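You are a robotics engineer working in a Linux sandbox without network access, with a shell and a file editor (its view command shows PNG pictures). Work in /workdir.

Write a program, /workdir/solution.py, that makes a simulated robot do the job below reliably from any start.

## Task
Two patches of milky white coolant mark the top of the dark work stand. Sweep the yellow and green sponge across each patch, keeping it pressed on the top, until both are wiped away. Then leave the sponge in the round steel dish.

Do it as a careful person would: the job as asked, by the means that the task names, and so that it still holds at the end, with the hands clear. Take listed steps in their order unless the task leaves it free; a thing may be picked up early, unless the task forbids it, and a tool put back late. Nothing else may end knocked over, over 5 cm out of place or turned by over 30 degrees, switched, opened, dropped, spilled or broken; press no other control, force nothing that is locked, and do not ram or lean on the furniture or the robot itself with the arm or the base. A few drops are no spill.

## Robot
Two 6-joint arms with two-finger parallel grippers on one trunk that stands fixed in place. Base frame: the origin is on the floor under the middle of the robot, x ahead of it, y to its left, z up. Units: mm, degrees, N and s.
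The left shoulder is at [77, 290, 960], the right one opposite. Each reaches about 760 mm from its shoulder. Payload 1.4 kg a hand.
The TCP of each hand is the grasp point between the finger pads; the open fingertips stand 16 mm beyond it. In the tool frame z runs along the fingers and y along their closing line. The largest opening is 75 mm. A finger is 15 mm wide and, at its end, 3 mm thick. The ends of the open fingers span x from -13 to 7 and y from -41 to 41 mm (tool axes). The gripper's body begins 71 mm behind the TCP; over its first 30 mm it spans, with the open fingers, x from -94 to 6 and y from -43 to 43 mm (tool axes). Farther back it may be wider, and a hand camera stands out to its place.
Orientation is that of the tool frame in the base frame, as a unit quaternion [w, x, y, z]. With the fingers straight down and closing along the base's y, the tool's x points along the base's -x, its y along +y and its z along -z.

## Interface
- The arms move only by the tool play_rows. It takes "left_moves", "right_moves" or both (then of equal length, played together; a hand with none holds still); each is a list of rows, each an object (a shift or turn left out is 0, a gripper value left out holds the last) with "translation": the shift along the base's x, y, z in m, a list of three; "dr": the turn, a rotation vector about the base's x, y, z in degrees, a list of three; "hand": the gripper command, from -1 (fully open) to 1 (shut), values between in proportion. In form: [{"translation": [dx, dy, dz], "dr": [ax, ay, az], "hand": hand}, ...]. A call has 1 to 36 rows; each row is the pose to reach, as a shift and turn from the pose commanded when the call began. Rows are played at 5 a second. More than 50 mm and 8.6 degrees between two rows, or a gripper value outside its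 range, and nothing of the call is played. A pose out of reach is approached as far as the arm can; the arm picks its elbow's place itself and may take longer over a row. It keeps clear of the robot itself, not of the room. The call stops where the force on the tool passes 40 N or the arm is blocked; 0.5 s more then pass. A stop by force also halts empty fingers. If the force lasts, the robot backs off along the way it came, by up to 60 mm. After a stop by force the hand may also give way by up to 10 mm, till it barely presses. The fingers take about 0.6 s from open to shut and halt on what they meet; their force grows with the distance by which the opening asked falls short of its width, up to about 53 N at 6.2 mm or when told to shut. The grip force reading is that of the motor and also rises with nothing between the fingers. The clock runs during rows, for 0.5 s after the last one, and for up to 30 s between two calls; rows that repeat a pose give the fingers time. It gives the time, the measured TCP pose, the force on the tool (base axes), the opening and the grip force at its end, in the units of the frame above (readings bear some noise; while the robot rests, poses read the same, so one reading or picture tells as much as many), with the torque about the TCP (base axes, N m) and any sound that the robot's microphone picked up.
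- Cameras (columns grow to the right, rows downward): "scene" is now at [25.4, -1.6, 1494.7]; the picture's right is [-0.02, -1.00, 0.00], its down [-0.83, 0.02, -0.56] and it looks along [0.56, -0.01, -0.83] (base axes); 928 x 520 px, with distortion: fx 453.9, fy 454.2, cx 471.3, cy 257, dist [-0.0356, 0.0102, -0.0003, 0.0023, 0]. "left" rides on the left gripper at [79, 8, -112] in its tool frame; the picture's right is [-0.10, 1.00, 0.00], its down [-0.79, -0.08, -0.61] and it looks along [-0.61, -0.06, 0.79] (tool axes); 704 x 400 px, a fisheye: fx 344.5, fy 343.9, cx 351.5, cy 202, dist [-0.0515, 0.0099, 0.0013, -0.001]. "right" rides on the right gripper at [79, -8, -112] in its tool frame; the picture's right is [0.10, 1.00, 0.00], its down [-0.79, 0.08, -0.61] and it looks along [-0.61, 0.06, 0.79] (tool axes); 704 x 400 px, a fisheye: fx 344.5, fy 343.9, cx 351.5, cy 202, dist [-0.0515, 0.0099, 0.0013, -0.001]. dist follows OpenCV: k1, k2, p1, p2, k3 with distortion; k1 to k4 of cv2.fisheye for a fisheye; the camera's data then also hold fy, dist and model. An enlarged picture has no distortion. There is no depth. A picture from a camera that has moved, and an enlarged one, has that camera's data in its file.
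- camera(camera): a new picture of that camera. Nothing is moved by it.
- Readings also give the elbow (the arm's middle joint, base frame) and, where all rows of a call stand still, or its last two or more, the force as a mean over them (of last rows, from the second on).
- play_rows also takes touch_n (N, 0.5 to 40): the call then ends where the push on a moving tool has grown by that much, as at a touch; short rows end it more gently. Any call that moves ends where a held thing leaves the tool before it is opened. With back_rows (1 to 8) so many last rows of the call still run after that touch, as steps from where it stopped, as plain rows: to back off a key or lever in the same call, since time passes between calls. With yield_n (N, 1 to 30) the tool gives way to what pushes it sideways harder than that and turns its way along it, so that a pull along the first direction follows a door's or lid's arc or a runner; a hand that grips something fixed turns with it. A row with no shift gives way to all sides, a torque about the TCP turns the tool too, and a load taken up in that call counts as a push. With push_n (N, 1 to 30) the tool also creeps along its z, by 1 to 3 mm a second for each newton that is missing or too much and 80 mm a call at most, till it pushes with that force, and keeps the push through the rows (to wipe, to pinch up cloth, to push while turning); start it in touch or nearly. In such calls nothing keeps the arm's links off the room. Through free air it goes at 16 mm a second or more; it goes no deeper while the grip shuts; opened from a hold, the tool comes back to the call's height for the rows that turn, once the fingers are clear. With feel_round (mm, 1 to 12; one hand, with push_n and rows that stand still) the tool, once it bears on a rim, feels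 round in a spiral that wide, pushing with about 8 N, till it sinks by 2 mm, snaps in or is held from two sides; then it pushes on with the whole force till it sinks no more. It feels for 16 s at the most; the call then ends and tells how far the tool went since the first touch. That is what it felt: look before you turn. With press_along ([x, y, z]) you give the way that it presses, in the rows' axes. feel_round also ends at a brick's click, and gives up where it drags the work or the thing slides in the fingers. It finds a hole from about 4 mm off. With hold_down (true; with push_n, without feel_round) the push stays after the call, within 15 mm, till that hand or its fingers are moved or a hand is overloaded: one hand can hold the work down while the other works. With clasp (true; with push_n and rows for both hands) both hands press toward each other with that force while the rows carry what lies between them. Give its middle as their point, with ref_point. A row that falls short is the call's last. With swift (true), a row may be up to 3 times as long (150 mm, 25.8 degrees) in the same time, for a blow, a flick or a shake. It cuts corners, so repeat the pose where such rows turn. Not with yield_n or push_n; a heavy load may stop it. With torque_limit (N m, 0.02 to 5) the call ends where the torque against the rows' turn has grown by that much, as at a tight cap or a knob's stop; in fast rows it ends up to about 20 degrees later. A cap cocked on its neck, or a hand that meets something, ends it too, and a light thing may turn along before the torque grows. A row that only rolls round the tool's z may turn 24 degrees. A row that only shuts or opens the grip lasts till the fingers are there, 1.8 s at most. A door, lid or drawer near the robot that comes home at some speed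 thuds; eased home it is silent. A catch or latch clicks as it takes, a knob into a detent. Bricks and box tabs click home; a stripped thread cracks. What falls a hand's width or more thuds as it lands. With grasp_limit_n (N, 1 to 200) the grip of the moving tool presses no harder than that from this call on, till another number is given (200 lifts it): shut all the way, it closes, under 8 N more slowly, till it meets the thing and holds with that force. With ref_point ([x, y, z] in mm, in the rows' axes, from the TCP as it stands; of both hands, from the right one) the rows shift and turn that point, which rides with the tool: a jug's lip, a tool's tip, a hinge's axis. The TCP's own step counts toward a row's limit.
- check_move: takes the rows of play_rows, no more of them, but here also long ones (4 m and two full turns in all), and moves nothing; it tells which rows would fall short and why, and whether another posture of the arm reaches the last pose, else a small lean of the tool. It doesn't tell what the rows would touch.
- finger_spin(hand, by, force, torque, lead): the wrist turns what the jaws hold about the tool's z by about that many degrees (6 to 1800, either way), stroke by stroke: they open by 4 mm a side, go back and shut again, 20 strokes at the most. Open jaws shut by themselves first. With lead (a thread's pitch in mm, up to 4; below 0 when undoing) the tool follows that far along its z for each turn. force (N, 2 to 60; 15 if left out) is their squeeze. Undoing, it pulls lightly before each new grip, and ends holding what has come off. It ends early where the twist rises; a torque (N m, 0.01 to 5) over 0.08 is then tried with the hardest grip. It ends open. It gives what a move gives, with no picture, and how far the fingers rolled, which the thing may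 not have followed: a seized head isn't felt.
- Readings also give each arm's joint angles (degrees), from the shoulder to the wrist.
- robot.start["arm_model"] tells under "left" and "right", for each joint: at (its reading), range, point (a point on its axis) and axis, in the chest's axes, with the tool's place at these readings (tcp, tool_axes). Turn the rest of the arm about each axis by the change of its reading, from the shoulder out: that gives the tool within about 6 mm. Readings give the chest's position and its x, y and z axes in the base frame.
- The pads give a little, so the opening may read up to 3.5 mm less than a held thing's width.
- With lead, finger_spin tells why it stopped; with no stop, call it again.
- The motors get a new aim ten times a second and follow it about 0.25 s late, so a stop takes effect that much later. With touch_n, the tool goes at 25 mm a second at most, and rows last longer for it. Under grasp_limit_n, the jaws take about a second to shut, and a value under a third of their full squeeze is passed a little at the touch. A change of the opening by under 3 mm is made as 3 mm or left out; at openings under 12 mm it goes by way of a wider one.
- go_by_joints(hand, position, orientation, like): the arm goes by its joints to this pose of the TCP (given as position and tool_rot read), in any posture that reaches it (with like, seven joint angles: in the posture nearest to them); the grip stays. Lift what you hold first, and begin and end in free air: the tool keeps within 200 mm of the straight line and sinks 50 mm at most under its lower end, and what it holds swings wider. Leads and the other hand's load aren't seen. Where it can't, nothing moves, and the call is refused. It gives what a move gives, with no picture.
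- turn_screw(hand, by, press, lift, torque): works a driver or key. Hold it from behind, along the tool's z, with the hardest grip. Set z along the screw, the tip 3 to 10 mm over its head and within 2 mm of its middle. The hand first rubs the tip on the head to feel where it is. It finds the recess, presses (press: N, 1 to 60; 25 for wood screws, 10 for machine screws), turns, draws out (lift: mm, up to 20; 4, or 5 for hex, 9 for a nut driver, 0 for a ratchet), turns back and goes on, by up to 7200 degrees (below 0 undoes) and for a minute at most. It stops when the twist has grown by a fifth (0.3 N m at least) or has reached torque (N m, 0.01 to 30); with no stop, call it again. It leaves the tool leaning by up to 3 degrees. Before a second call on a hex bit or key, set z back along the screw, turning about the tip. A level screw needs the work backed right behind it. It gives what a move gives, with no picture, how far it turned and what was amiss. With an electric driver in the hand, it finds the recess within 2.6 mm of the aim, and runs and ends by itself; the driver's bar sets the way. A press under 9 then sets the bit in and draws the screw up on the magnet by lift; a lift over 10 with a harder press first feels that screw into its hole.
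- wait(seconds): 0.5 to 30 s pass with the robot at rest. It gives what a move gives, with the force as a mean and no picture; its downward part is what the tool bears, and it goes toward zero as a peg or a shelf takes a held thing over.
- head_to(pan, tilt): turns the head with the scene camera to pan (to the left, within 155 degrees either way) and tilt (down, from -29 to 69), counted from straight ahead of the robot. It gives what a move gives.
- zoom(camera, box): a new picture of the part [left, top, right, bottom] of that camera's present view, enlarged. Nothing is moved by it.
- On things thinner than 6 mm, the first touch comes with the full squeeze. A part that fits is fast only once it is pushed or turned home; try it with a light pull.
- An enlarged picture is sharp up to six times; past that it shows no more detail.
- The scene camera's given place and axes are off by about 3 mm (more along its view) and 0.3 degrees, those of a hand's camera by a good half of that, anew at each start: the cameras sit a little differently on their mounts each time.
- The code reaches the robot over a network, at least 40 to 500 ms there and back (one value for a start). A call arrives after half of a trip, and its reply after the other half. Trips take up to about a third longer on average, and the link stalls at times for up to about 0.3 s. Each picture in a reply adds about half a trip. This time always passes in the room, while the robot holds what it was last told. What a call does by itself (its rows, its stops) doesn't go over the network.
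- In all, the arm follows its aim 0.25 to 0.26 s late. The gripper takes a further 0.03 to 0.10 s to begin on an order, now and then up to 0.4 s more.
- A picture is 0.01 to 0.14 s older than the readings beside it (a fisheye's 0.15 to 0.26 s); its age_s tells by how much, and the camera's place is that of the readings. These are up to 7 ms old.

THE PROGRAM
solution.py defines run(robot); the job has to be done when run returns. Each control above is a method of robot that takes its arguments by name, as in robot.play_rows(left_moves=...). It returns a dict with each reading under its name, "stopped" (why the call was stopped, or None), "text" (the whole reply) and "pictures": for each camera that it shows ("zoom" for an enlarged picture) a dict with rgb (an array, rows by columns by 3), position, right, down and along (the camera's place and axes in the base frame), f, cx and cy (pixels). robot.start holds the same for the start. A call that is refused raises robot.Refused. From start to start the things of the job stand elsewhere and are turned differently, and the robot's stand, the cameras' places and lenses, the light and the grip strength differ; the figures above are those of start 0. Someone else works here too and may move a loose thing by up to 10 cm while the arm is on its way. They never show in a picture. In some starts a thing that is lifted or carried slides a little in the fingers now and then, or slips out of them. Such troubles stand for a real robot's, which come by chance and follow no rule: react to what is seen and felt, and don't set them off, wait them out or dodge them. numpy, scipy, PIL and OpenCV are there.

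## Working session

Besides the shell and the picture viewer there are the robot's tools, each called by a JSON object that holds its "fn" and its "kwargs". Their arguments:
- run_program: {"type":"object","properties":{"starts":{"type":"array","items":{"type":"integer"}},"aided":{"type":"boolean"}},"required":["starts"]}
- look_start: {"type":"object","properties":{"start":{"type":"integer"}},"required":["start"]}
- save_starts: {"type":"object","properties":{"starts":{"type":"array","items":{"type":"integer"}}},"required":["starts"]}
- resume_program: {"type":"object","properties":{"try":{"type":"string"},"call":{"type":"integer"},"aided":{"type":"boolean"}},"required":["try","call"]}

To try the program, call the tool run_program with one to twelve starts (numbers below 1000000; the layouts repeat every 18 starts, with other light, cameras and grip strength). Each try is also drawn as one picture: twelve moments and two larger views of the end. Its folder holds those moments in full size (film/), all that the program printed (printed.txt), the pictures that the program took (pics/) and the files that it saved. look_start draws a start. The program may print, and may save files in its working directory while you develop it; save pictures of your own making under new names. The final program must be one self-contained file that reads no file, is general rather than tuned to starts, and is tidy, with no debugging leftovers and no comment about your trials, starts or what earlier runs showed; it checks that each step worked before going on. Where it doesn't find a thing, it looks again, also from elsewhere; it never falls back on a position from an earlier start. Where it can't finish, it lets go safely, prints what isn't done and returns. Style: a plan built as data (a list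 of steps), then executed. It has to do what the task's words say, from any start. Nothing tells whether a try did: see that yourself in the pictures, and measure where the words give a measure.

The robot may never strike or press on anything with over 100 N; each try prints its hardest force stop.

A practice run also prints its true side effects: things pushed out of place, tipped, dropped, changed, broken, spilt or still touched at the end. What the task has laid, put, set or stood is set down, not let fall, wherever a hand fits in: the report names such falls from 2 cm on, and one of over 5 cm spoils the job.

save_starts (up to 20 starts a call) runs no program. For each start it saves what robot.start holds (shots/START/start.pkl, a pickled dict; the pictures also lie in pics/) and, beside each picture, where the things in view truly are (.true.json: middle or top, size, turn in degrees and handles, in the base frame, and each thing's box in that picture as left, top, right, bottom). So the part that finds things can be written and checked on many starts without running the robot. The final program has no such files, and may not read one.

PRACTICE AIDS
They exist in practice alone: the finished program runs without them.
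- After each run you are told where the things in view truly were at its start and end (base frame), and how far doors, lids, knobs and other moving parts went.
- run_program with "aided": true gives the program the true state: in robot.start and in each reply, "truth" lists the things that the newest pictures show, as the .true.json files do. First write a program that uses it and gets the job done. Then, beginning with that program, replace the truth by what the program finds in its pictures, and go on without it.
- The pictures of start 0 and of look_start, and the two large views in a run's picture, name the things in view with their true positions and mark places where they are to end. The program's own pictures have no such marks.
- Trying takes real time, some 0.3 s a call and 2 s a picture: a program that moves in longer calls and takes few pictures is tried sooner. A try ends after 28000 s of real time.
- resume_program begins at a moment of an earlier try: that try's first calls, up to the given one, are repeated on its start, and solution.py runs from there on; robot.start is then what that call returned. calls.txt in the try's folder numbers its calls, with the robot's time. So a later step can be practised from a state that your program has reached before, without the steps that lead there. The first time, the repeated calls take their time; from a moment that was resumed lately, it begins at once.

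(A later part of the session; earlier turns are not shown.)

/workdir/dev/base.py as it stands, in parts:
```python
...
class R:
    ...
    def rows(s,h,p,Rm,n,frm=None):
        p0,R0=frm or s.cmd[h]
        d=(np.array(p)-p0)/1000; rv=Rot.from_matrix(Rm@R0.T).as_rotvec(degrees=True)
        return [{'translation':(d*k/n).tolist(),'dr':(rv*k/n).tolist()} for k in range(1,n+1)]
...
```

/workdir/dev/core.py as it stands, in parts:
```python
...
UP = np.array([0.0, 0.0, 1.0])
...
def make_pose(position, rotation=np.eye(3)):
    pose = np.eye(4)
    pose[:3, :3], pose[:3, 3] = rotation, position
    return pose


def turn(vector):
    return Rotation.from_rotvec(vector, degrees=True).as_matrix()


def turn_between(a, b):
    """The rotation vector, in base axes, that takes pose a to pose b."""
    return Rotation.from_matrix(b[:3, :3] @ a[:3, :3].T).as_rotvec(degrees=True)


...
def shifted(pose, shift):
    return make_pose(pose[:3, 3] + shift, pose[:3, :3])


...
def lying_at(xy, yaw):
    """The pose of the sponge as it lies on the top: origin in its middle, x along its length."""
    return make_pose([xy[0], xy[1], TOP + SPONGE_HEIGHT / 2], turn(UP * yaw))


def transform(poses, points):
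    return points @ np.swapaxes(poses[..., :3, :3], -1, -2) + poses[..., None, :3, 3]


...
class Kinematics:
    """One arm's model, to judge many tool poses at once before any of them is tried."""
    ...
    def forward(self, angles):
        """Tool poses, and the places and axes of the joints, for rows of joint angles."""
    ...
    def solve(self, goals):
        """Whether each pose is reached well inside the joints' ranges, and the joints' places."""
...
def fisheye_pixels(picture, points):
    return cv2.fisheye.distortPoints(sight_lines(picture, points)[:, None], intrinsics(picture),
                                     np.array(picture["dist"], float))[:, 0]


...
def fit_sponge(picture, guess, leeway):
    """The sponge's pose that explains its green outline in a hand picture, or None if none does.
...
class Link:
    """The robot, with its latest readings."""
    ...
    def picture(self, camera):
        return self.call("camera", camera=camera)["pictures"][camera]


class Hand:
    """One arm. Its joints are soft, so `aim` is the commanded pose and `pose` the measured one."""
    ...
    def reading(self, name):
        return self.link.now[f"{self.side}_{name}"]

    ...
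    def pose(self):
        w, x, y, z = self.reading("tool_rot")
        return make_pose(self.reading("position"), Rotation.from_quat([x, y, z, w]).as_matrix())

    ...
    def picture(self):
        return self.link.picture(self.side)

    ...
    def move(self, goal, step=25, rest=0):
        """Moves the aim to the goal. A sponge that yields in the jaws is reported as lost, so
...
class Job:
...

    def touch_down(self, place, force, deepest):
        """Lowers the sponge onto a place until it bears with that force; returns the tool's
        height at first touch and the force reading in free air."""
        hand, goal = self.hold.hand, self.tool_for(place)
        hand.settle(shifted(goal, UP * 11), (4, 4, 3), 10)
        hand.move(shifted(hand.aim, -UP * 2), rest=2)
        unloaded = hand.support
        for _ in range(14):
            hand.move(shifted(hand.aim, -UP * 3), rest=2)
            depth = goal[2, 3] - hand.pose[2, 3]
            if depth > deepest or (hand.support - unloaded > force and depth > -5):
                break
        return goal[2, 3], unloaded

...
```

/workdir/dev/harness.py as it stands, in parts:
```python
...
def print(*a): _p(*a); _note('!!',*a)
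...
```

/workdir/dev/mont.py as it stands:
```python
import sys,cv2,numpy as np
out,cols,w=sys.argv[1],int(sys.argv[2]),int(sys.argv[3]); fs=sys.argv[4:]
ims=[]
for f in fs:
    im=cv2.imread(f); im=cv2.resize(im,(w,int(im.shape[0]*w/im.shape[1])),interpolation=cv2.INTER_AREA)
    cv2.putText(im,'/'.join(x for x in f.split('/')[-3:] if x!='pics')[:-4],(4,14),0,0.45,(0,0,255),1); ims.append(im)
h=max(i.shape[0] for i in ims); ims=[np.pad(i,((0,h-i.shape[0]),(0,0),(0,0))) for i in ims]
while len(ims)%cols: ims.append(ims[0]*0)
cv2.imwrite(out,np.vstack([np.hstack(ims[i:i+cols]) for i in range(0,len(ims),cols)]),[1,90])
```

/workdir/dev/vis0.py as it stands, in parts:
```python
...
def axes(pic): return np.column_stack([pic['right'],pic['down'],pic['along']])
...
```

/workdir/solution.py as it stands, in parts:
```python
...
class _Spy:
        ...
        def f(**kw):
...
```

View /workdir/runs/008_start17/film.png

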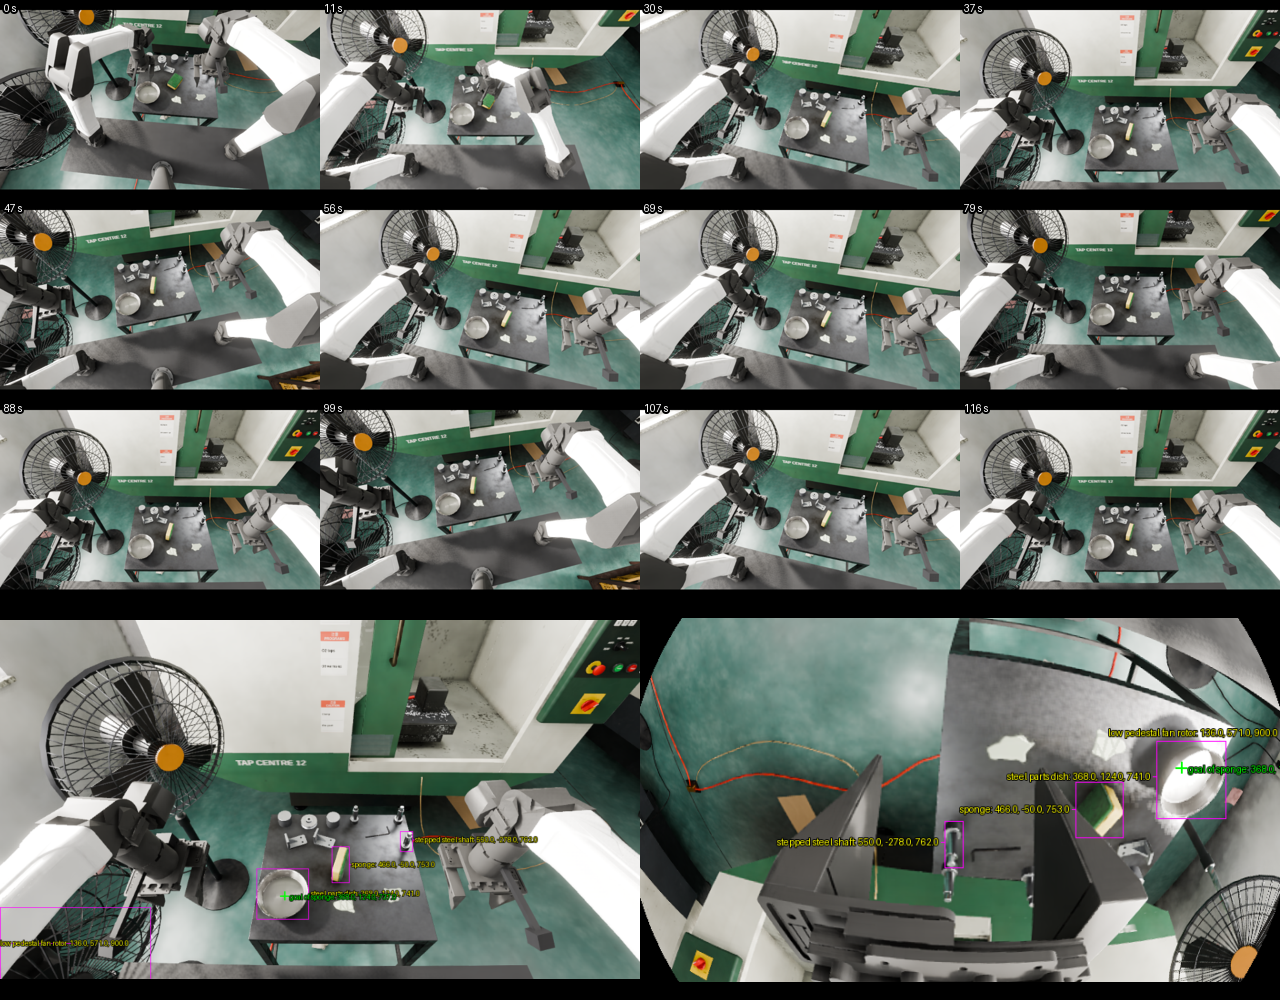

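```bash
cd /workdir && cut -c1-230 runs/008_start17/trace.txt | head -70; ls runs/008_start17/pics | head -30
```

```text
1 park<survey<find_things t2.2 l n7 [243.7, 284.6, 1001.3] F[4.1, -2.4, 3.4] g75.1/0.0 q[4, -14, 0, 111, 77, 90, 4] 
2 park<survey<find_things t3.9 r n5 [239.7, -282.5, 1001.8] F[3.6, 1.6, 2.4] g75.1/0.1 q[4, -14, 0, 111, 78, 90, 4] 
3 aim_head<survey<find_things sponge[472.0, -42.0, 736.0] steel [368.0, 124.0, 741.0]
4 aim_head<survey<find_things sponge[472.0, -42.0, 736.0] steel [368.0, 124.0, 741.0]
5 look<survey<find_things sponge[472.0, -42.0, 736.0] steel [368.0, 124.0, 741.0]
    find_dish [371. 124.]
    find_sponge ([476.0, -41.8], -30)
6 look<survey sponge[472.0, -42.0, 736.0] steel [368.0, 124.0, 741.0]
    find_dish [371. 124.]
    find_sponge ([476.0, -41.8], -30)
7 approach<pick_up t9.4 r n10 [431.1, -60.0, 874.7] F[-8.1, -7.0, -0.9] g75.1/0.0 q[32, 38, 0, 76, 58, 103, 62] 
8 approach<pick_up t10.9 r n4 [463.0, -37.6, 806.4] F[-8.5, -6.5, 0.2] g75.1/0.0 q[33, 52, 0, 66, 53, 103, 62] 
9 line_up<pick_up sponge[472.0, -42.0, 736.0] steel [368.0, 124.0, 741.0]
    fit_sponge ([471.3, -31.5, 735.9], -30.0, [0.0, -3.5])
10 settle<line_up<pick_up t12.7 r n3 [470.7, -27.9, 782.2] F[-0.8, 1.2, 1.7] g75.1/0.1 q[32, 54, 0, 69, 46, 100, 62] 
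11 settle<line_up<pick_up t13.6 r n1 [464.2, -30.0, 774.5] F[-7.3, -4.8, 1.7] g75.1/0.0 q[32, 54, 0, 70, 46, 100, 62] 
12 settle<line_up<pick_up t14.5 r n1 [464.0, -31.4, 775.0] F[-5.2, -3.4, 1.0] g75.1/0.1 q[32, 54, 0, 70, 46, 100, 61] 
13 settle<line_up<pick_up t15.4 r n1 [464.8, -31.8, 776.4] F[-3.3, -1.3, -0.6] g75.1/0.0 q[32, 54, 0, 70, 46, 100, 62] 
14 line_up<pick_up sponge[472.0, -42.0, 736.0] steel [368.0, 124.0, 741.0]
    fit_sponge ([471.5, -35.4, 737.0], -30.3, [-0.3, -3.0])
15 settle<line_up<pick_up t17.0 r n3 [472.5, -35.2, 760.7] F[-4.0, -1.2, 3.1] g75.1/0.0 q[31, 56, 0, 70, 43, 100, 61] 
16 settle<line_up<pick_up t18.1 r n2 [475.0, -37.0, 752.8] F[-0.1, 0.1, 3.7] g75.1/0.0 q[31, 57, 0, 70, 42, 101, 61] 
17 settle<line_up<pick_up t19.0 r n1 [473.5, -36.3, 745.0] F[-7.7, -4.4, 2.1] g75.1/0.1 q[31, 58, 0, 71, 40, 101, 61] 
18 settle<line_up<pick_up t19.9 r n1 [471.5, -38.6, 745.4] F[-3.3, -2.1, 0.0] g75.1/0.0 q[31, 58, 0, 70, 42, 101, 61] 
19 settle<line_up<pick_up t20.8 r n1 [471.6, -37.4, 747.0] F[5.0, 3.8, -0.9] g75.1/0.0 q[31, 58, 0, 70, 42, 100, 61] 
20 settle<line_up<pick_up t21.7 r n1 [471.0, -37.6, 746.9] F[-0.3, 0.3, 0.0] g75.1/0.1 q[31, 58, 0, 70, 42, 100, 61] 
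21 line_up<pick_up sponge[466.0, -50.0, 753.0] steel [368.0, 124.0, 741.0]
    fit_sponge None
!! Trying to wipe both patches away: the sponge is not where it was seen.
22 recover t23.8 r n5 [459.7, -33.6, 794.2] F[4.9, 2.7, -1.9] g75.1/0.1 q[32, 52, 0, 71, 49, 100, 62] 
23 rise<park<recover t25.1 r n3 [457.4, -35.7, 850.8] F[-1.8, -1.1, -3.7] g75.1/0.0 q[32, 48, 0, 63, 60, 100, 62] 
24 park<recover t28.2 r n11 [241.1, -285.0, 1001.3] F[-1.4, 1.0, -2.2] g75.1/0.1 q[4, -14, 0, 111, 77, 90, 4] 
25 look<survey sponge[466.0, -50.0, 753.0] steel [368.0, 124.0, 741.0]
    find_dish [371. 124.]
    find_sponge None
26 aim_head<survey sponge[466.0, -50.0, 753.0] steel [368.0, 124.0, 741.0]
27 aim_head<survey sponge[466.0, -50.0, 753.0] steel [368.0, 124.0, 741.0]
28 look<survey sponge[466.0, -50.0, 753.0] steel [368.0, 124.0, 741.0]
    find_dish [370. 124.]
    find_sponge None
29 park<survey t31.8 l n2 [241.8, 319.8, 1001.0] F[2.1, -1.0, 1.6] g75.1/0.1 q[-5, -14, 0, 111, 77, 89, -5] 
30 park<survey t32.9 r n2 [240.5, -320.0, 1001.4] F[1.0, 0.9, 1.2] g75.1/0.1 q[-5, -14, 0, 111, 77, 89, -5] 
31 aim_head<survey sponge[466.0, -50.0, 753.0] steel [368.0, 124.0, 741.0]
32 aim_head<survey sponge[466.0, -50.0, 753.0] steel [368.0, 124.0, 741.0]
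33 look<survey sponge[466.0, -50.0, 753.0] steel [368.0, 124.0, 741.0]
    find_dish [372. 124.]
    find_sponge None
34 aim_head<survey sponge[466.0, -50.0, 753.0] steel [368.0, 124.0, 741.0]
35 aim_head<survey sponge[466.0, -50.0, 753.0] steel [368.0, 124.0, 741.0]
36 look<survey sponge[466.0, -50.0, 753.0] steel [368.0, 124.0, 741.0]
    find_dish [370. 125.]
    find_sponge None
!! Trying to wipe both patches away: the sponge was not found from any view.
37 park<recover t38.2 l n2 [241.5, 285.6, 1000.4] F[3.6, 0.8, 2.3] g75.1/0.2 q[3, -14, 0, 111, 77, 89, 3] 
38 park<recover t39.4 r n2 [240.4, -284.9, 1001.1] F[0.4, -1.1, -0.4] g75.1/0.1 q[3, -14, 0, 111, 77, 90, 3] 
39 aim_head<survey sponge[466.0, -50.0, 753.0] steel [368.0, 124.0, 741.0]
40 aim_head<survey sponge[466.0, -50.0, 753.0] steel [368.0, 124.0, 741.0]
41 look<survey sponge[466.0, -50.0, 753.0] steel [368.0, 124.0, 741.0]
    find_dish [371. 124.]
    find_sponge None
42 aim_head<survey sponge[466.0, -50.0, 753.0] steel [368.0, 124.0, 741.0]
43 aim_head<survey sponge[466.0, -50.0, 753.0] steel [368.0, 124.0, 741.0]
44 look<survey sponge[466.0, -50.0, 753.0] steel [368.0, 124.0, 741.0]
    find_dish [369. 124.]
    find_sponge None
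45 park<survey t44.5 l n2 [240.2, 320.0, 1000.1] F[1.6, -1.2, 0.8] g75.1/0.0 q[-5, -14, 0, 112, 77, 89, -5] 
46 park<survey t45.6 r n2 [240.4, -318.6, 1001.2] F[1.4, 1.3, 0.8] g75.1/0.1 q[-4, -14, 0, 111, 77, 89, -4] 
47 aim_head<survey sponge[466.0, -50.0, 753.0] steel [368.0, 124.0, 741.0]
48 aim_head<survey sponge[466.0, -50.0, 753.0] steel [368.0, 124.0, 741.0]
49 look<survey sponge[466.0, -50.0, 753.0] steel [368.0, 124.0, 741.0]
000_left.json
000_left.png
000_right.json
000_right.png
000_scene.json
000_scene.png
005_scene.json
005_scene.png
006_zoom.json
006_zoom.png
007_zoom.json
007_zoom.png
011_right.json
011_right.png
016_right.json
016_right.png
024_right.json
024_right.png
029_zoom.json
029_zoom.png
032_scene.json
032_scene.png
033_zoom.json
033_zoom.png
037_scene.json
037_scene.png
038_zoom.json
038_zoom.png
040_scene.json
040_scene.png
```

```bash
cd /workdir && python dev/mont.py view/a.jpg 2 704 runs/008_start17/pics/011_right.png runs/008_start17/pics/016_right.png runs/008_start17/pics/024_right.png runs/008_start17/pics/029_zoom.png; cat dev/t4.py; cat runs/008_start17/pics/011_right.json; ls runs/008_start17/film; cat runs/008_start17/calls.txt | head -24 | cut -c1-200
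```

```text
import sys; sys.path.insert(0,'dev')
from core import *
import pickle
np.set_printoptions(precision=1,suppress=True,linewidth=150)
for d in sys.argv[1:]:
    log=pickle.load(open(f'runs/{d}/log.pkl','rb')); sp=None; seen=0
    for i,(n,k,r) in enumerate(log):
        if n=='zoom' and 'survey' in k['who']: sp=find_sponge(r['pictures']['zoom'])
        if n=='camera' and 'line_up' in k['who'] and seen<10:
            seen+=1
            p=list(r['pictures'].values())[0]; f=fit_sponge(p,sp,40)
            T=[t['centre'] for t in r['truth'] if t['name']=='sponge'][0]
            print(d,i+1,None if f is None else (f[:3,3]-T,np.degrees(f[:2,2]),round(float(heading(f)-heading(sp)),1)))
{"position": [369.0, 9.6, 893.6], "right": [0.4178, 0.9082, -0.0246], "down": [0.5619, -0.2371, 0.7925], "along": [0.7139, -0.3449, -0.6094], "f": 344.5, "cx": 351.5, "cy": 202.0, "fy": 343.9, "dist": [-0.0515, 0.0099, 0.0013, -0.001], "model": "fisheye", "age_s": 0.194}00_0s.png
01_11s.png
02_30s.png
03_37s.png
04_47s.png
05_56s.png
06_69s.png
07_79s.png
08_88s.png
09_99s.png
10_107s.png
11_116s.png
1 2.2 s play_rows
2 3.9 s play_rows
3 5.2 s head_to
4 5.3 s camera
5 5.7 s zoom
6 6.3 s zoom
7 9.4 s play_rows
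8 10.9 s play_rows
9 11.1 s camera
10 12.7 s play_rows
11 13.6 s play_rows
12 14.5 s play_rows
13 15.4 s play_rows
14 15.6 s camera
15 17.0 s play_rows
16 18.1 s play_rows
17 19.0 s play_rows
18 19.9 s play_rows
19 20.8 s play_rows
20 21.7 s play_rows
21 21.9 s camera
22 23.8 s play_rows
23 25.1 s play_rows
24 28.2 s play_rows
```

View /workdir/view/a.jpg

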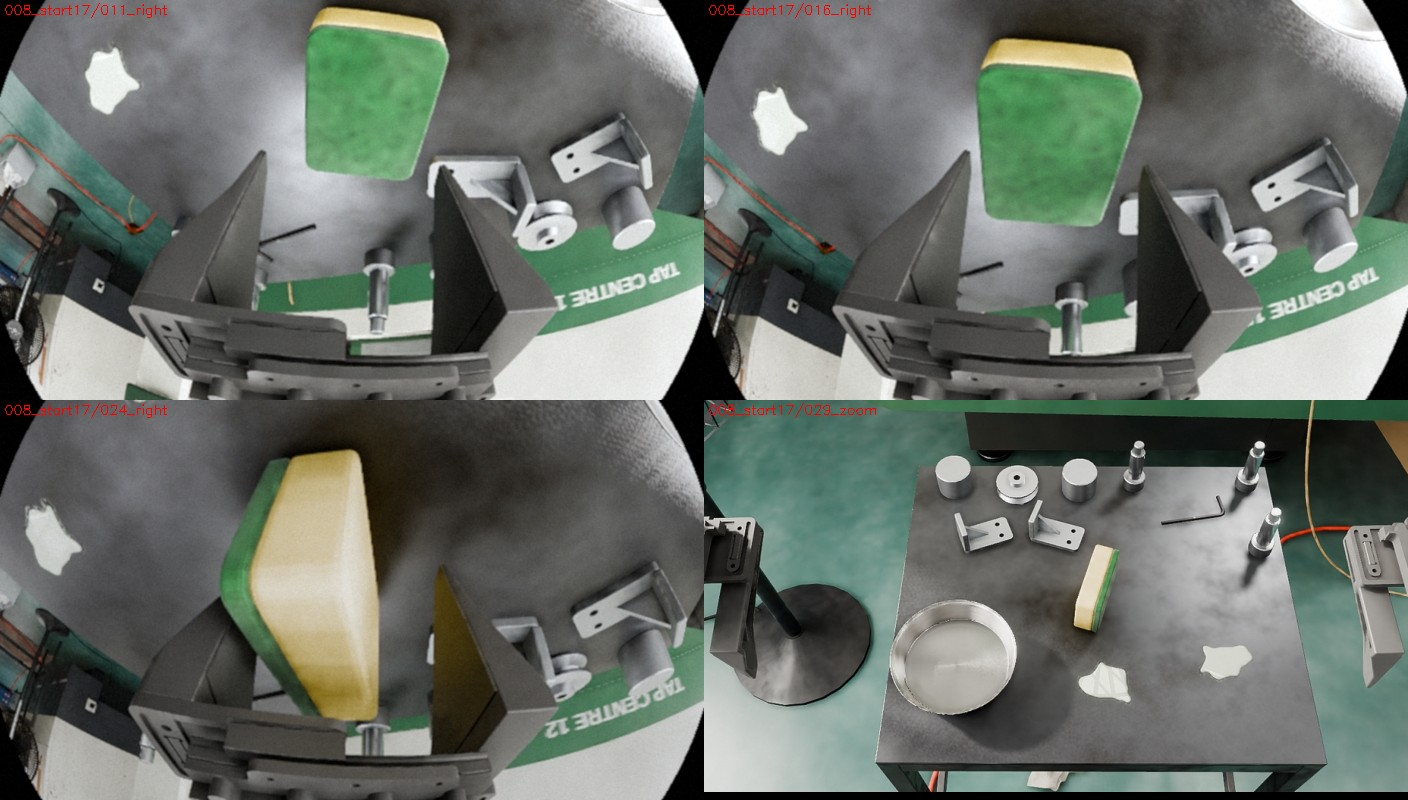

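```bash
cd /workdir && cat > dev/t5.py <<'EOF'
import sys; sys.path.insert(0,'dev')
from core import *
import pickle
np.set_printoptions(precision=1,suppress=True,linewidth=150)
tiles=[]
for s in range(18):
    st=pickle.load(open(f'shots/{s}/start.pkl','rb'))
    p=st['pictures']['right']
    w,x,y,z=st['right_tool_rot']; T=make_pose(st['right_position'],Rotation.from_quat([x,y,z,w]).as_matrix())
    pts=np.array([(xx,yy,16) for yy in (-37.5,37.5) for xx in (-13,7,-7.5,7.5)],float)
    px=fisheye_pixels(p,transform(T,pts))
    loc=(np.array(p['position'])-T[:3,3])@T[:3,:3]
    if s<4: print(s,loc,p['f'],p['cx'],p['cy'],px.round(1).tolist())
    im=p['rgb'].copy(); row=[]
    for k in (1,5):
        c=np.rint(px[k]).astype(int)
        t=cv2.resize(im[c[1]-15:c[1]+15,c[0]-15:c[0]+15],None,fx=4,fy=4,interpolation=cv2.INTER_CUBIC)
        t=(255*(t/255.)**0.6).astype(np.uint8)
        cv2.circle(t,tuple(np.rint((px[k]-c+15+0.5)*4).astype(int).tolist()),2,(255,0,0),-1)
        row.append(t)
    tiles.append(np.hstack(row+[np.zeros((120,6,3),np.uint8)]))
im=np.vstack([np.hstack(tiles[i:i+6]) for i in range(0,18,6)])
cv2.imwrite('view/a.jpg',im[...,::-1])
EOF
python dev/t5.py; cat dev/base.py
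```

```text
0 [  79.5   -7.5 -111.6] 344.5 351.5 202.0 [[267.2, 185.4], [265.5, 147.6], [266.7, 175.5], [265.4, 146.6], [426.9, 197.8], [436.6, 162.0], [429.5, 188.4], [436.9, 161.0]]
1 [  79.4   -8.1 -111.6] 344.5 351.5 202.0 [[268.5, 185.0], [266.9, 147.2], [268.0, 175.1], [266.9, 146.2], [428.1, 197.6], [438.0, 161.8], [430.8, 188.2], [438.3, 160.8]]
2 [  78.2   -7.5 -111.9] 344.5 351.5 202.0 [[268.0, 183.4], [266.2, 145.4], [267.4, 173.5], [266.2, 144.4], [428.1, 195.8], [437.8, 159.7], [430.7, 186.4], [438.1, 158.7]]
3 [  79.4   -8.  -111.8] 344.5 351.5 202.0 [[269.1, 185.4], [267.5, 147.7], [268.6, 175.6], [267.5, 146.7], [428.7, 198.1], [438.5, 162.3], [431.3, 188.8], [438.8, 161.4]]
import numpy as np, cv2, pickle, time
from scipy.spatial.transform import Rotation as Rot
def quat_to_R(q): return Rot.from_quat([q[1],q[2],q[3],q[0]]).as_matrix()
def tool(yaw,pitch=0,roll=0):
    return Rot.from_euler('ZXY',[yaw,roll,-pitch],degrees=True).as_matrix()@np.diag([-1.,1,-1])
class R:
    def __init__(s,robot):
        s.r=robot; s.now=robot.start; s.log=[]
        s.cmd={h:s.pose(h) for h in ('left','right')}
    def pose(s,h): return np.array(s.now[h+'_position']),quat_to_R(s.now[h+'_tool_rot'])
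    def call(s,name,**kw):
        r=getattr(s.r,name)(**kw)
        if 'left_position' in r: s.now=r
        s.log.append((name,kw,r)); return r
    def rows(s,h,p,Rm,n,frm=None):
        p0,R0=frm or s.cmd[h]
        d=(np.array(p)-p0)/1000; rv=Rot.from_matrix(Rm@R0.T).as_rotvec(degrees=True)
        return [{'translation':(d*k/n).tolist(),'dr':(rv*k/n).tolist()} for k in range(1,n+1)]
    def go(s,goals,step=30,hand=None,hold=0,**kw):
        n=1
        for h,(p,Rm) in goals.items():
            p0,R0=s.cmd[h]
            n=max(n,int(np.ceil(np.linalg.norm(np.array(p)-p0)/step)),int(np.ceil(np.degrees(Rot.from_matrix(Rm@R0.T).magnitude())/7)))
        a={}
        for h,(p,Rm) in goals.items():
            rows=s.rows(h,p,Rm,n); rows+= [dict(rows[-1]) for _ in range(hold)]
            if hand is not None:
                for r in rows: r['hand']=hand
            a[h+'_moves']=rows; s.cmd[h]=(np.array(p,float),Rm)
        r=s.call('play_rows',**a,**kw)
        for h in goals: s.show(h,r)
        return r
    def show(s,h,r):
        p,Rm=s.pose(h); pc,Rc=s.cmd[h]
        print(f"t{r['clock']} {h} p",p.round(1),'err',(p-pc).round(1),Rot.from_matrix(Rm@Rc.T).as_rotvec(degrees=True).round(1),'F',r[h+'_contact_force'],'gap',r[h+'_finger_gap'],r[h+'_grip_force'],'q',np.round(r[h+'_joint angles']).astype(int),r['stopped'],list(r.get('pictures',{})))
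    def save(s): pickle.dump(s.log,open('log.pkl','wb'))
```

View /workdir/view/a.jpg

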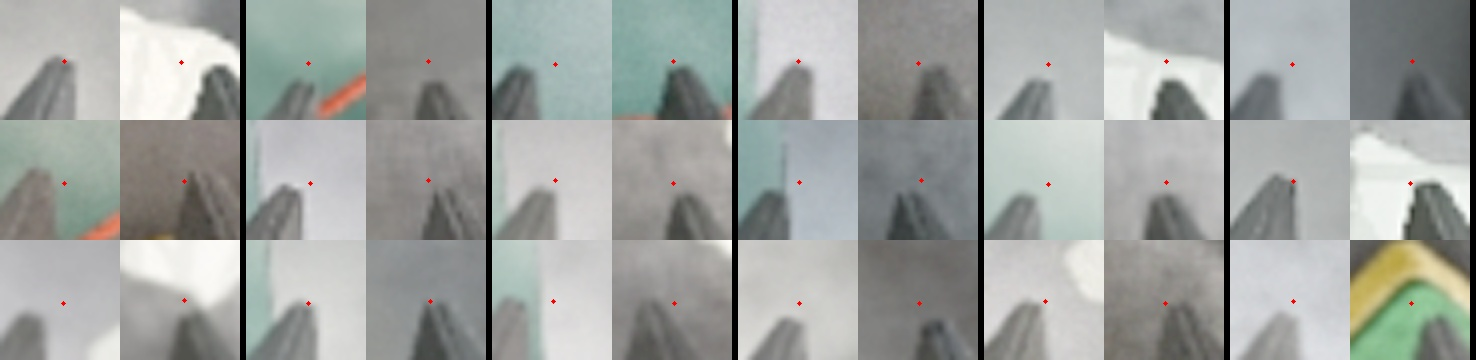

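```bash
cd /workdir && cat dev/core.py > solution.py && cat >> solution.py <<'EOF'

import pickle
def run(robot):
    np.set_printoptions(precision=1,suppress=True,linewidth=150)
    link=Link(robot); hand=Hand(link,'right')
    sp=lying_at((472,-42),-30)
    base=shifted(hand.pose,UP*4)
    hand.move(base)
    lat=np.array([0.5,0.866,0]); lon=np.array([0.866,-0.5,0])
    log=[]
    def shot(tag):
        p=hand.picture(); f=fit_sponge(p,sp,40); log.append((tag,link.now,p))
        d=f[:3,3]-sp[:3,3]; e=hand.pose[:3,3]-sp[:3,3]
        print(tag,'hand lon/lat/z',np.array([e@lon,e@lat,e[2]]),'fit',np.array([d@lon,d@lat,d[2]]),np.degrees(f[:2,2]),np.array(hand.reading('joint angles')),hand.reading('contact_force'))
    shot('0')
    for k in (8,16,8,0,-8,-16,-8,0,8):
        hand.move(shifted(base,lat*k)); shot(f'lat{k}')
    hand.move(base)
    for k in (12,24,12,0,-6,0):
        hand.move(shifted(base,UP*k)); shot(f'up{k}')
    for k in (12,0,-12,0):
        hand.move(shifted(base,lon*k)); shot(f'lon{k}')
    pickle.dump(log,open('log.pkl','wb'))
EOF
```

```text
(no output)
```

{"fn": "resume_program", "kwargs": {"try": "008_start17", "call": 13, "aided": true}}

```text
start 17: the program ran to its end; ended at 41 s after 41 calls; force stops 0; side effects: crew sponge was laid on the spill, not wiped over it; picture: runs/009_start17/film.png
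truly, at the start (base frame, mm): sponge middle [472.0, -42.0, 736.0]; steel parts dish middle [368.0, 124.0, 741.0], turned 173.0 degrees; cast angle bracket middle [569.0, 101.0, 742.0], turned -69.0 degrees; cast angle bracket middle [571.0, 1.0, 742.0], turned -108.0 degrees; round aluminium billet middle [660.0, 150.0, 740.0], turned 30.0 degrees; turned pulley middle [655.0, 60.0, 733.0], turned 0.0 degrees; round aluminium billet middle [655.0, -30.0, 740.0], turned -30.0 degrees; stepped steel shaft middle [550.0, -278.0, 762.0], turned 120.0 degrees; dark work stand middle [475.0, -50.0, 360.0], turned -90.0 degrees; stepped steel shaft middle [665.0, -110.0, 762.0], turned -60.0 degrees; hex key middle [615.0, -190.0, 722.0], turned -80.0 degrees
truly, at the end (base frame, mm): sponge middle [472.0, -42.0, 736.0]; steel parts dish middle [368.0, 124.0, 741.0], turned 173.0 degrees; cast angle bracket middle [571.0, 1.0, 742.0], turned -108.0 degrees; cast angle bracket middle [569.0, 101.0, 742.0], turned -69.0 degrees; dark work stand middle [475.0, -50.0, 360.0], turned -90.0 degrees; round aluminium billet middle [655.0, -30.0, 740.0], turned -30.0 degrees; stepped steel shaft middle [665.0, -110.0, 762.0], turned -60.0 degrees; turned pulley middle [655.0, 60.0, 733.0], turned 0.0 degrees; hex key middle [615.0, -190.0, 722.0], turned -80.0 degrees; stepped steel shaft middle [550.0, -278.0, 762.0], turned 120.0 degrees; round aluminium billet middle [660.0, 150.0, 740.0], turned 30.0 degrees; stepped steel shaft middle [665.0, -275.0, 762.0], turned -90.0 degrees; low pedestal fan rotor middle [136.0, 571.0, 900.0], turned to 0.0 degrees (shut 0.0, open 360.0)
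truly, parts that move: low pedestal fan rotor turns from 0 (shut) to 360 (open) degrees: 0 at the start, 0 to 0 on the way, 0 at the end
lat8 hand lon/lat/z [-8.9 15.  50. ] fit [-5.4  6.2 -0.4] [-0.3 -3.2] [ 32.7  55.1   0.   67.2  48.3 100.1  62.3] [-9.0, -7.1, 0.8]
lat16 hand lon/lat/z [-7.7 21.1 49. ] fit [-5.7  6.8 -0. ] [-0.6 -3.2] [ 32.9  57.1   0.   63.6  50.2 100.1  62.7] [-7.9, -5.1, 0.6]
lat8 hand lon/lat/z [-10.8  11.2  38.2] fit [-3.7  6.1  0.7] [-0.6 -2.8] [ 32.7  56.9   0.   66.5  49.  100.1  62.6] [5.2, 3.2, -1.0]
lat0 hand lon/lat/z [-12.3   4.2  37.7] fit [-3.4  5.9  1.6] [-0.4 -2.9] [ 32.5  55.3   0.   69.8  47.3 100.   62.3] [5.8, 4.8, -1.5]
lat-8 hand lon/lat/z [-10.9  -3.9  37.8] fit [-3.1  5.9  1.5] [-0.8 -3.1] [ 31.9  53.6   0.   73.   45.6 100.   61.8] [7.0, 4.9, -1.0]
lat-16 hand lon/lat/z [-11.8 -11.9  39.3] fit [-2.7  6.1  1.3] [-1. -3.] [ 31.5  51.8   0.   76.1  44.3 100.   61.5] [4.8, 4.5, -1.8]
lat-8 hand lon/lat/z [-8.4 -2.7 48.6] fit [-5.1  6.7  1.1] [-0.3 -3.2] [ 31.7  51.8   0.   73.8  45.2 100.   61.5] [-4.6, -2.4, 0.4]
lat0 hand lon/lat/z [-6.1  3.9 48.6] fit [-6.3  7.3  1.3] [-0.2 -3.6] [ 31.8  53.4   0.   70.9  46.6 100.   61.7] [-9.4, -7.1, 1.2]
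lat8 hand lon/lat/z [-6.2 12.8 49.7] fit [-6.3  6.9  0.7] [-0.1 -3.2] [ 32.3  55.2   0.   67.1  48.6 100.   62.1] [-6.8, -5.1, 0.5]
up12 hand lon/lat/z [-10.4   0.9  47.8] fit [-5.   6.9  1.9] [-0.4 -3. ] [ 32.1  54.    0.   69.8  48.7 100.   62. ] [-0.2, -1.1, -2.9]
up24 hand lon/lat/z [-11.    1.8  58.7] fit [-5.8  7.3  2. ] [ 0.3 -3.3] [ 32.2  53.2   0.   68.6  50.7 100.   62.1] [-3.1, -1.7, -2.8]
up12 hand lon/lat/z [-8.4  6.6 58.3] fit [-5.4  7.1  1.3] [-0.  -3.4] [ 32.2  53.3   0.   68.6  49.4 100.   62.1] [0.9, 1.5, -0.2]
up0 hand lon/lat/z [-7.2  9.1 53.7] fit [-5.1  7.   0.5] [-0.3 -3.4] [ 32.2  53.5   0.   69.5  47.4 100.   62.1] [1.3, 0.3, 1.4]
up-6 hand lon/lat/z [-7.2  7.9 45.6] fit [-4.9  6.5  0.8] [-0.2 -3.1] [ 32.1  54.2   0.   70.1  46.5 100.   62.1] [3.7, 3.5, 1.4]
up0 hand lon/lat/z [-9.   6.1 45.8] fit [-5.   6.6  0.9] [-0.3 -3.1] [ 32.2  54.2   0.   70.   47.  100.   62.1] [-4.1, -2.6, -0.3]
lon12 hand lon/lat/z [ 1.9  7.9 51.2] fit [-3.6  5.8  1. ] [-0.3 -3.4] [31.2 54.6  0.  67.9 47.8 99.9 61. ] [-7.5, -3.9, 1.2]
lon0 hand lon/lat/z [-7.6  2.7 43. ] fit [-6.1  7.5  1.8] [-0.5 -3.2] [31.8 54.5  0.  70.  47.4 99.9 61.8] [9.1, 4.5, -1.2]
lon-12 hand lon/lat/z [-22.2   1.8  38.1] fit [-5.4  6.7  1.1] [-0.6 -2.8] [33.3 54.   0.  72.2 46.6 99.9 63. ] [4.2, 1.2, -1.2]
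lon0 hand lon/lat/z [-13.8   4.4  43.6] fit [-2.9  5.5  0.5] [-0.6 -3. ] [32.6 54.   0.  70.8 46.9 99.9 62.2] [-2.6, -1.1, 0.9]
```

```bash
cd /workdir && cat > dev/t6.py <<'EOF'
import sys; sys.path.insert(0,'dev')
from core import *
import pickle
import matplotlib; matplotlib.use('Agg'); import matplotlib.pyplot as plt
np.set_printoptions(precision=2,suppress=True,linewidth=170)
runs=sys.argv[1:]
fig,ax=plt.subplots(len(runs),6,figsize=(18,3*len(runs)),squeeze=False)
for ri,d in enumerate(runs):
    s=int(d.split('start')[1])%18
    st=pickle.load(open(f'shots/{s}/start.pkl','rb'))
    log=pickle.load(open(f'runs/{d}/log.pkl','rb'))
    side='right'; K=Kinematics(st,side)
    def P(r):
        w,x,y,z=r[side+'_tool_rot']; return make_pose(r[side+'_position'],Rotation.from_quat([x,y,z,w]).as_matrix())
    Q=lambda r: np.array(r[side+'_joint angles'])[[0,1,3,4,5,6]]
    aim=P(st); prev=Q(st); rows=[]; pp=P(st)
    for n,k,r in log:
        if n!='play_rows' or side+'_moves' not in k: continue
        m=k[side+'_moves'][-1]
        aim=make_pose(aim[:3,3]+1000*np.array(m['translation']),turn(m['dr'])@aim[:3,:3])
        if r['stopped']: aim=P(r); prev=Q(r); pp=P(r); continue
        q=Q(r); tools,places,axes=K.forward(q[None])
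        J=np.c_[np.cross(axes[0],tools[0,:3,3]-places[0])*np.pi/180,axes[0]].T
        e=np.linalg.solve(J,np.r_[(aim-P(r))[:3,3],turn_between(P(r),aim)])
        dq=np.linalg.solve(J,np.r_[(P(r)-pp)[:3,3],turn_between(pp,P(r))])
        free=not any(w in k['who'] for w in('wipe','touch_down')) or 'carry' in k['who']
        rows.append((*dq,*e,free,np.linalg.norm((tools[0]-P(r))[:3,3]))); prev=q; pp=P(r)
    a=np.array(rows); print(d,'fk err',a[:,-1].max(), np.linalg.norm(J[:3],axis=0))
    for j in range(6):
        ax[ri,j].scatter(np.clip(a[:,j],-3,3),a[:,6+j],c=np.where(a[:,12]>0,'b','r'),s=8); ax[ri,j].set_ylim(-2.5,2.5); ax[ri,j].grid()
plt.tight_layout(); plt.savefig('view/a.jpg',dpi=75)
EOF
python dev/t6.py 008_start4 007_start17 007_start4; ls runs
```

```text
002_start17
003_start17
004_start17
005_start17
006_start0
006_start1
006_start2
006_start3
006_start4
006_start5
006_start6
006_start7
007_start17
007_start4
008_start17
008_start4
009_start17Traceback (most recent call last):
  File "/workdir/dev/t6.py", line 4, in <module>
    import matplotlib; matplotlib.use('Agg'); import matplotlib.pyplot as plt
    ^^^^^^^^^^^^^^^^^
ModuleNotFoundError: No module named 'matplotlib'
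```

View /workdir/view/a.jpg

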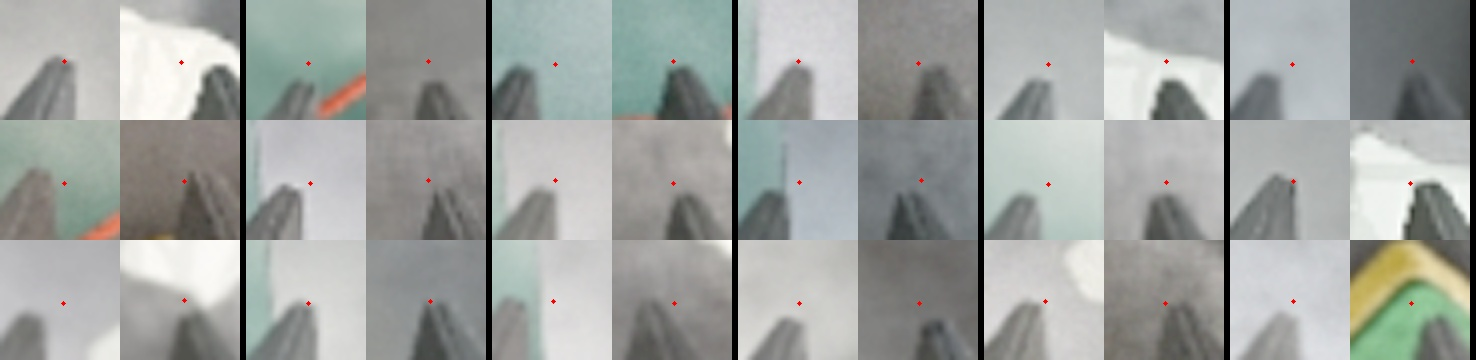

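```bash
cd /workdir && python - <<'EOF'
s=open('dev/t6.py').read()
s=s.replace("import matplotlib; matplotlib.use('Agg'); import matplotlib.pyplot as plt\n","")
s=s.replace("fig,ax=plt.subplots(len(runs),6,figsize=(18,3*len(runs)),squeeze=False)","im=np.full((220*len(runs),220*6,3),255,np.uint8)")
i=s.index("        ax[ri,j].scatter")
s=s[:i]+'''        o=np.array([220*j+110,220*ri+110])
        for v in (-2,-1,0,1,2): cv2.line(im,(int(o[0]-100),int(o[1]-v*50)),(int(o[0]+100),int(o[1]-v*50)),(200,200,200) if v else (0,0,0))
        cv2.line(im,(int(o[0]),int(o[1]-100)),(int(o[0]),int(o[1]+100)),(0,0,0))
        for x,y,f in zip(np.clip(a[:,j],-3,3),np.clip(a[:,6+j],-2.1,2.1),a[:,12]):
            cv2.circle(im,(int(o[0]+x*33),int(o[1]-y*50)),2,(255,0,0) if f else (0,0,255),-1)
cv2.imwrite('view/a.jpg',im)
'''
open('dev/t6.py','w').write(s)
EOF
python dev/t6.py 008_start4 007_start17 007_start4
```

```text
008_start4 fk err 1.2361865293722103 [3.22 2.95 5.5  4.26 2.9  0.77]
007_start17 fk err 0.7539975496430243 [3.13 2.85 5.49 4.26 2.9  0.77]
007_start4 fk err 1.0127999565062362 [3.21 2.95 5.5  4.26 2.9  0.77]
```

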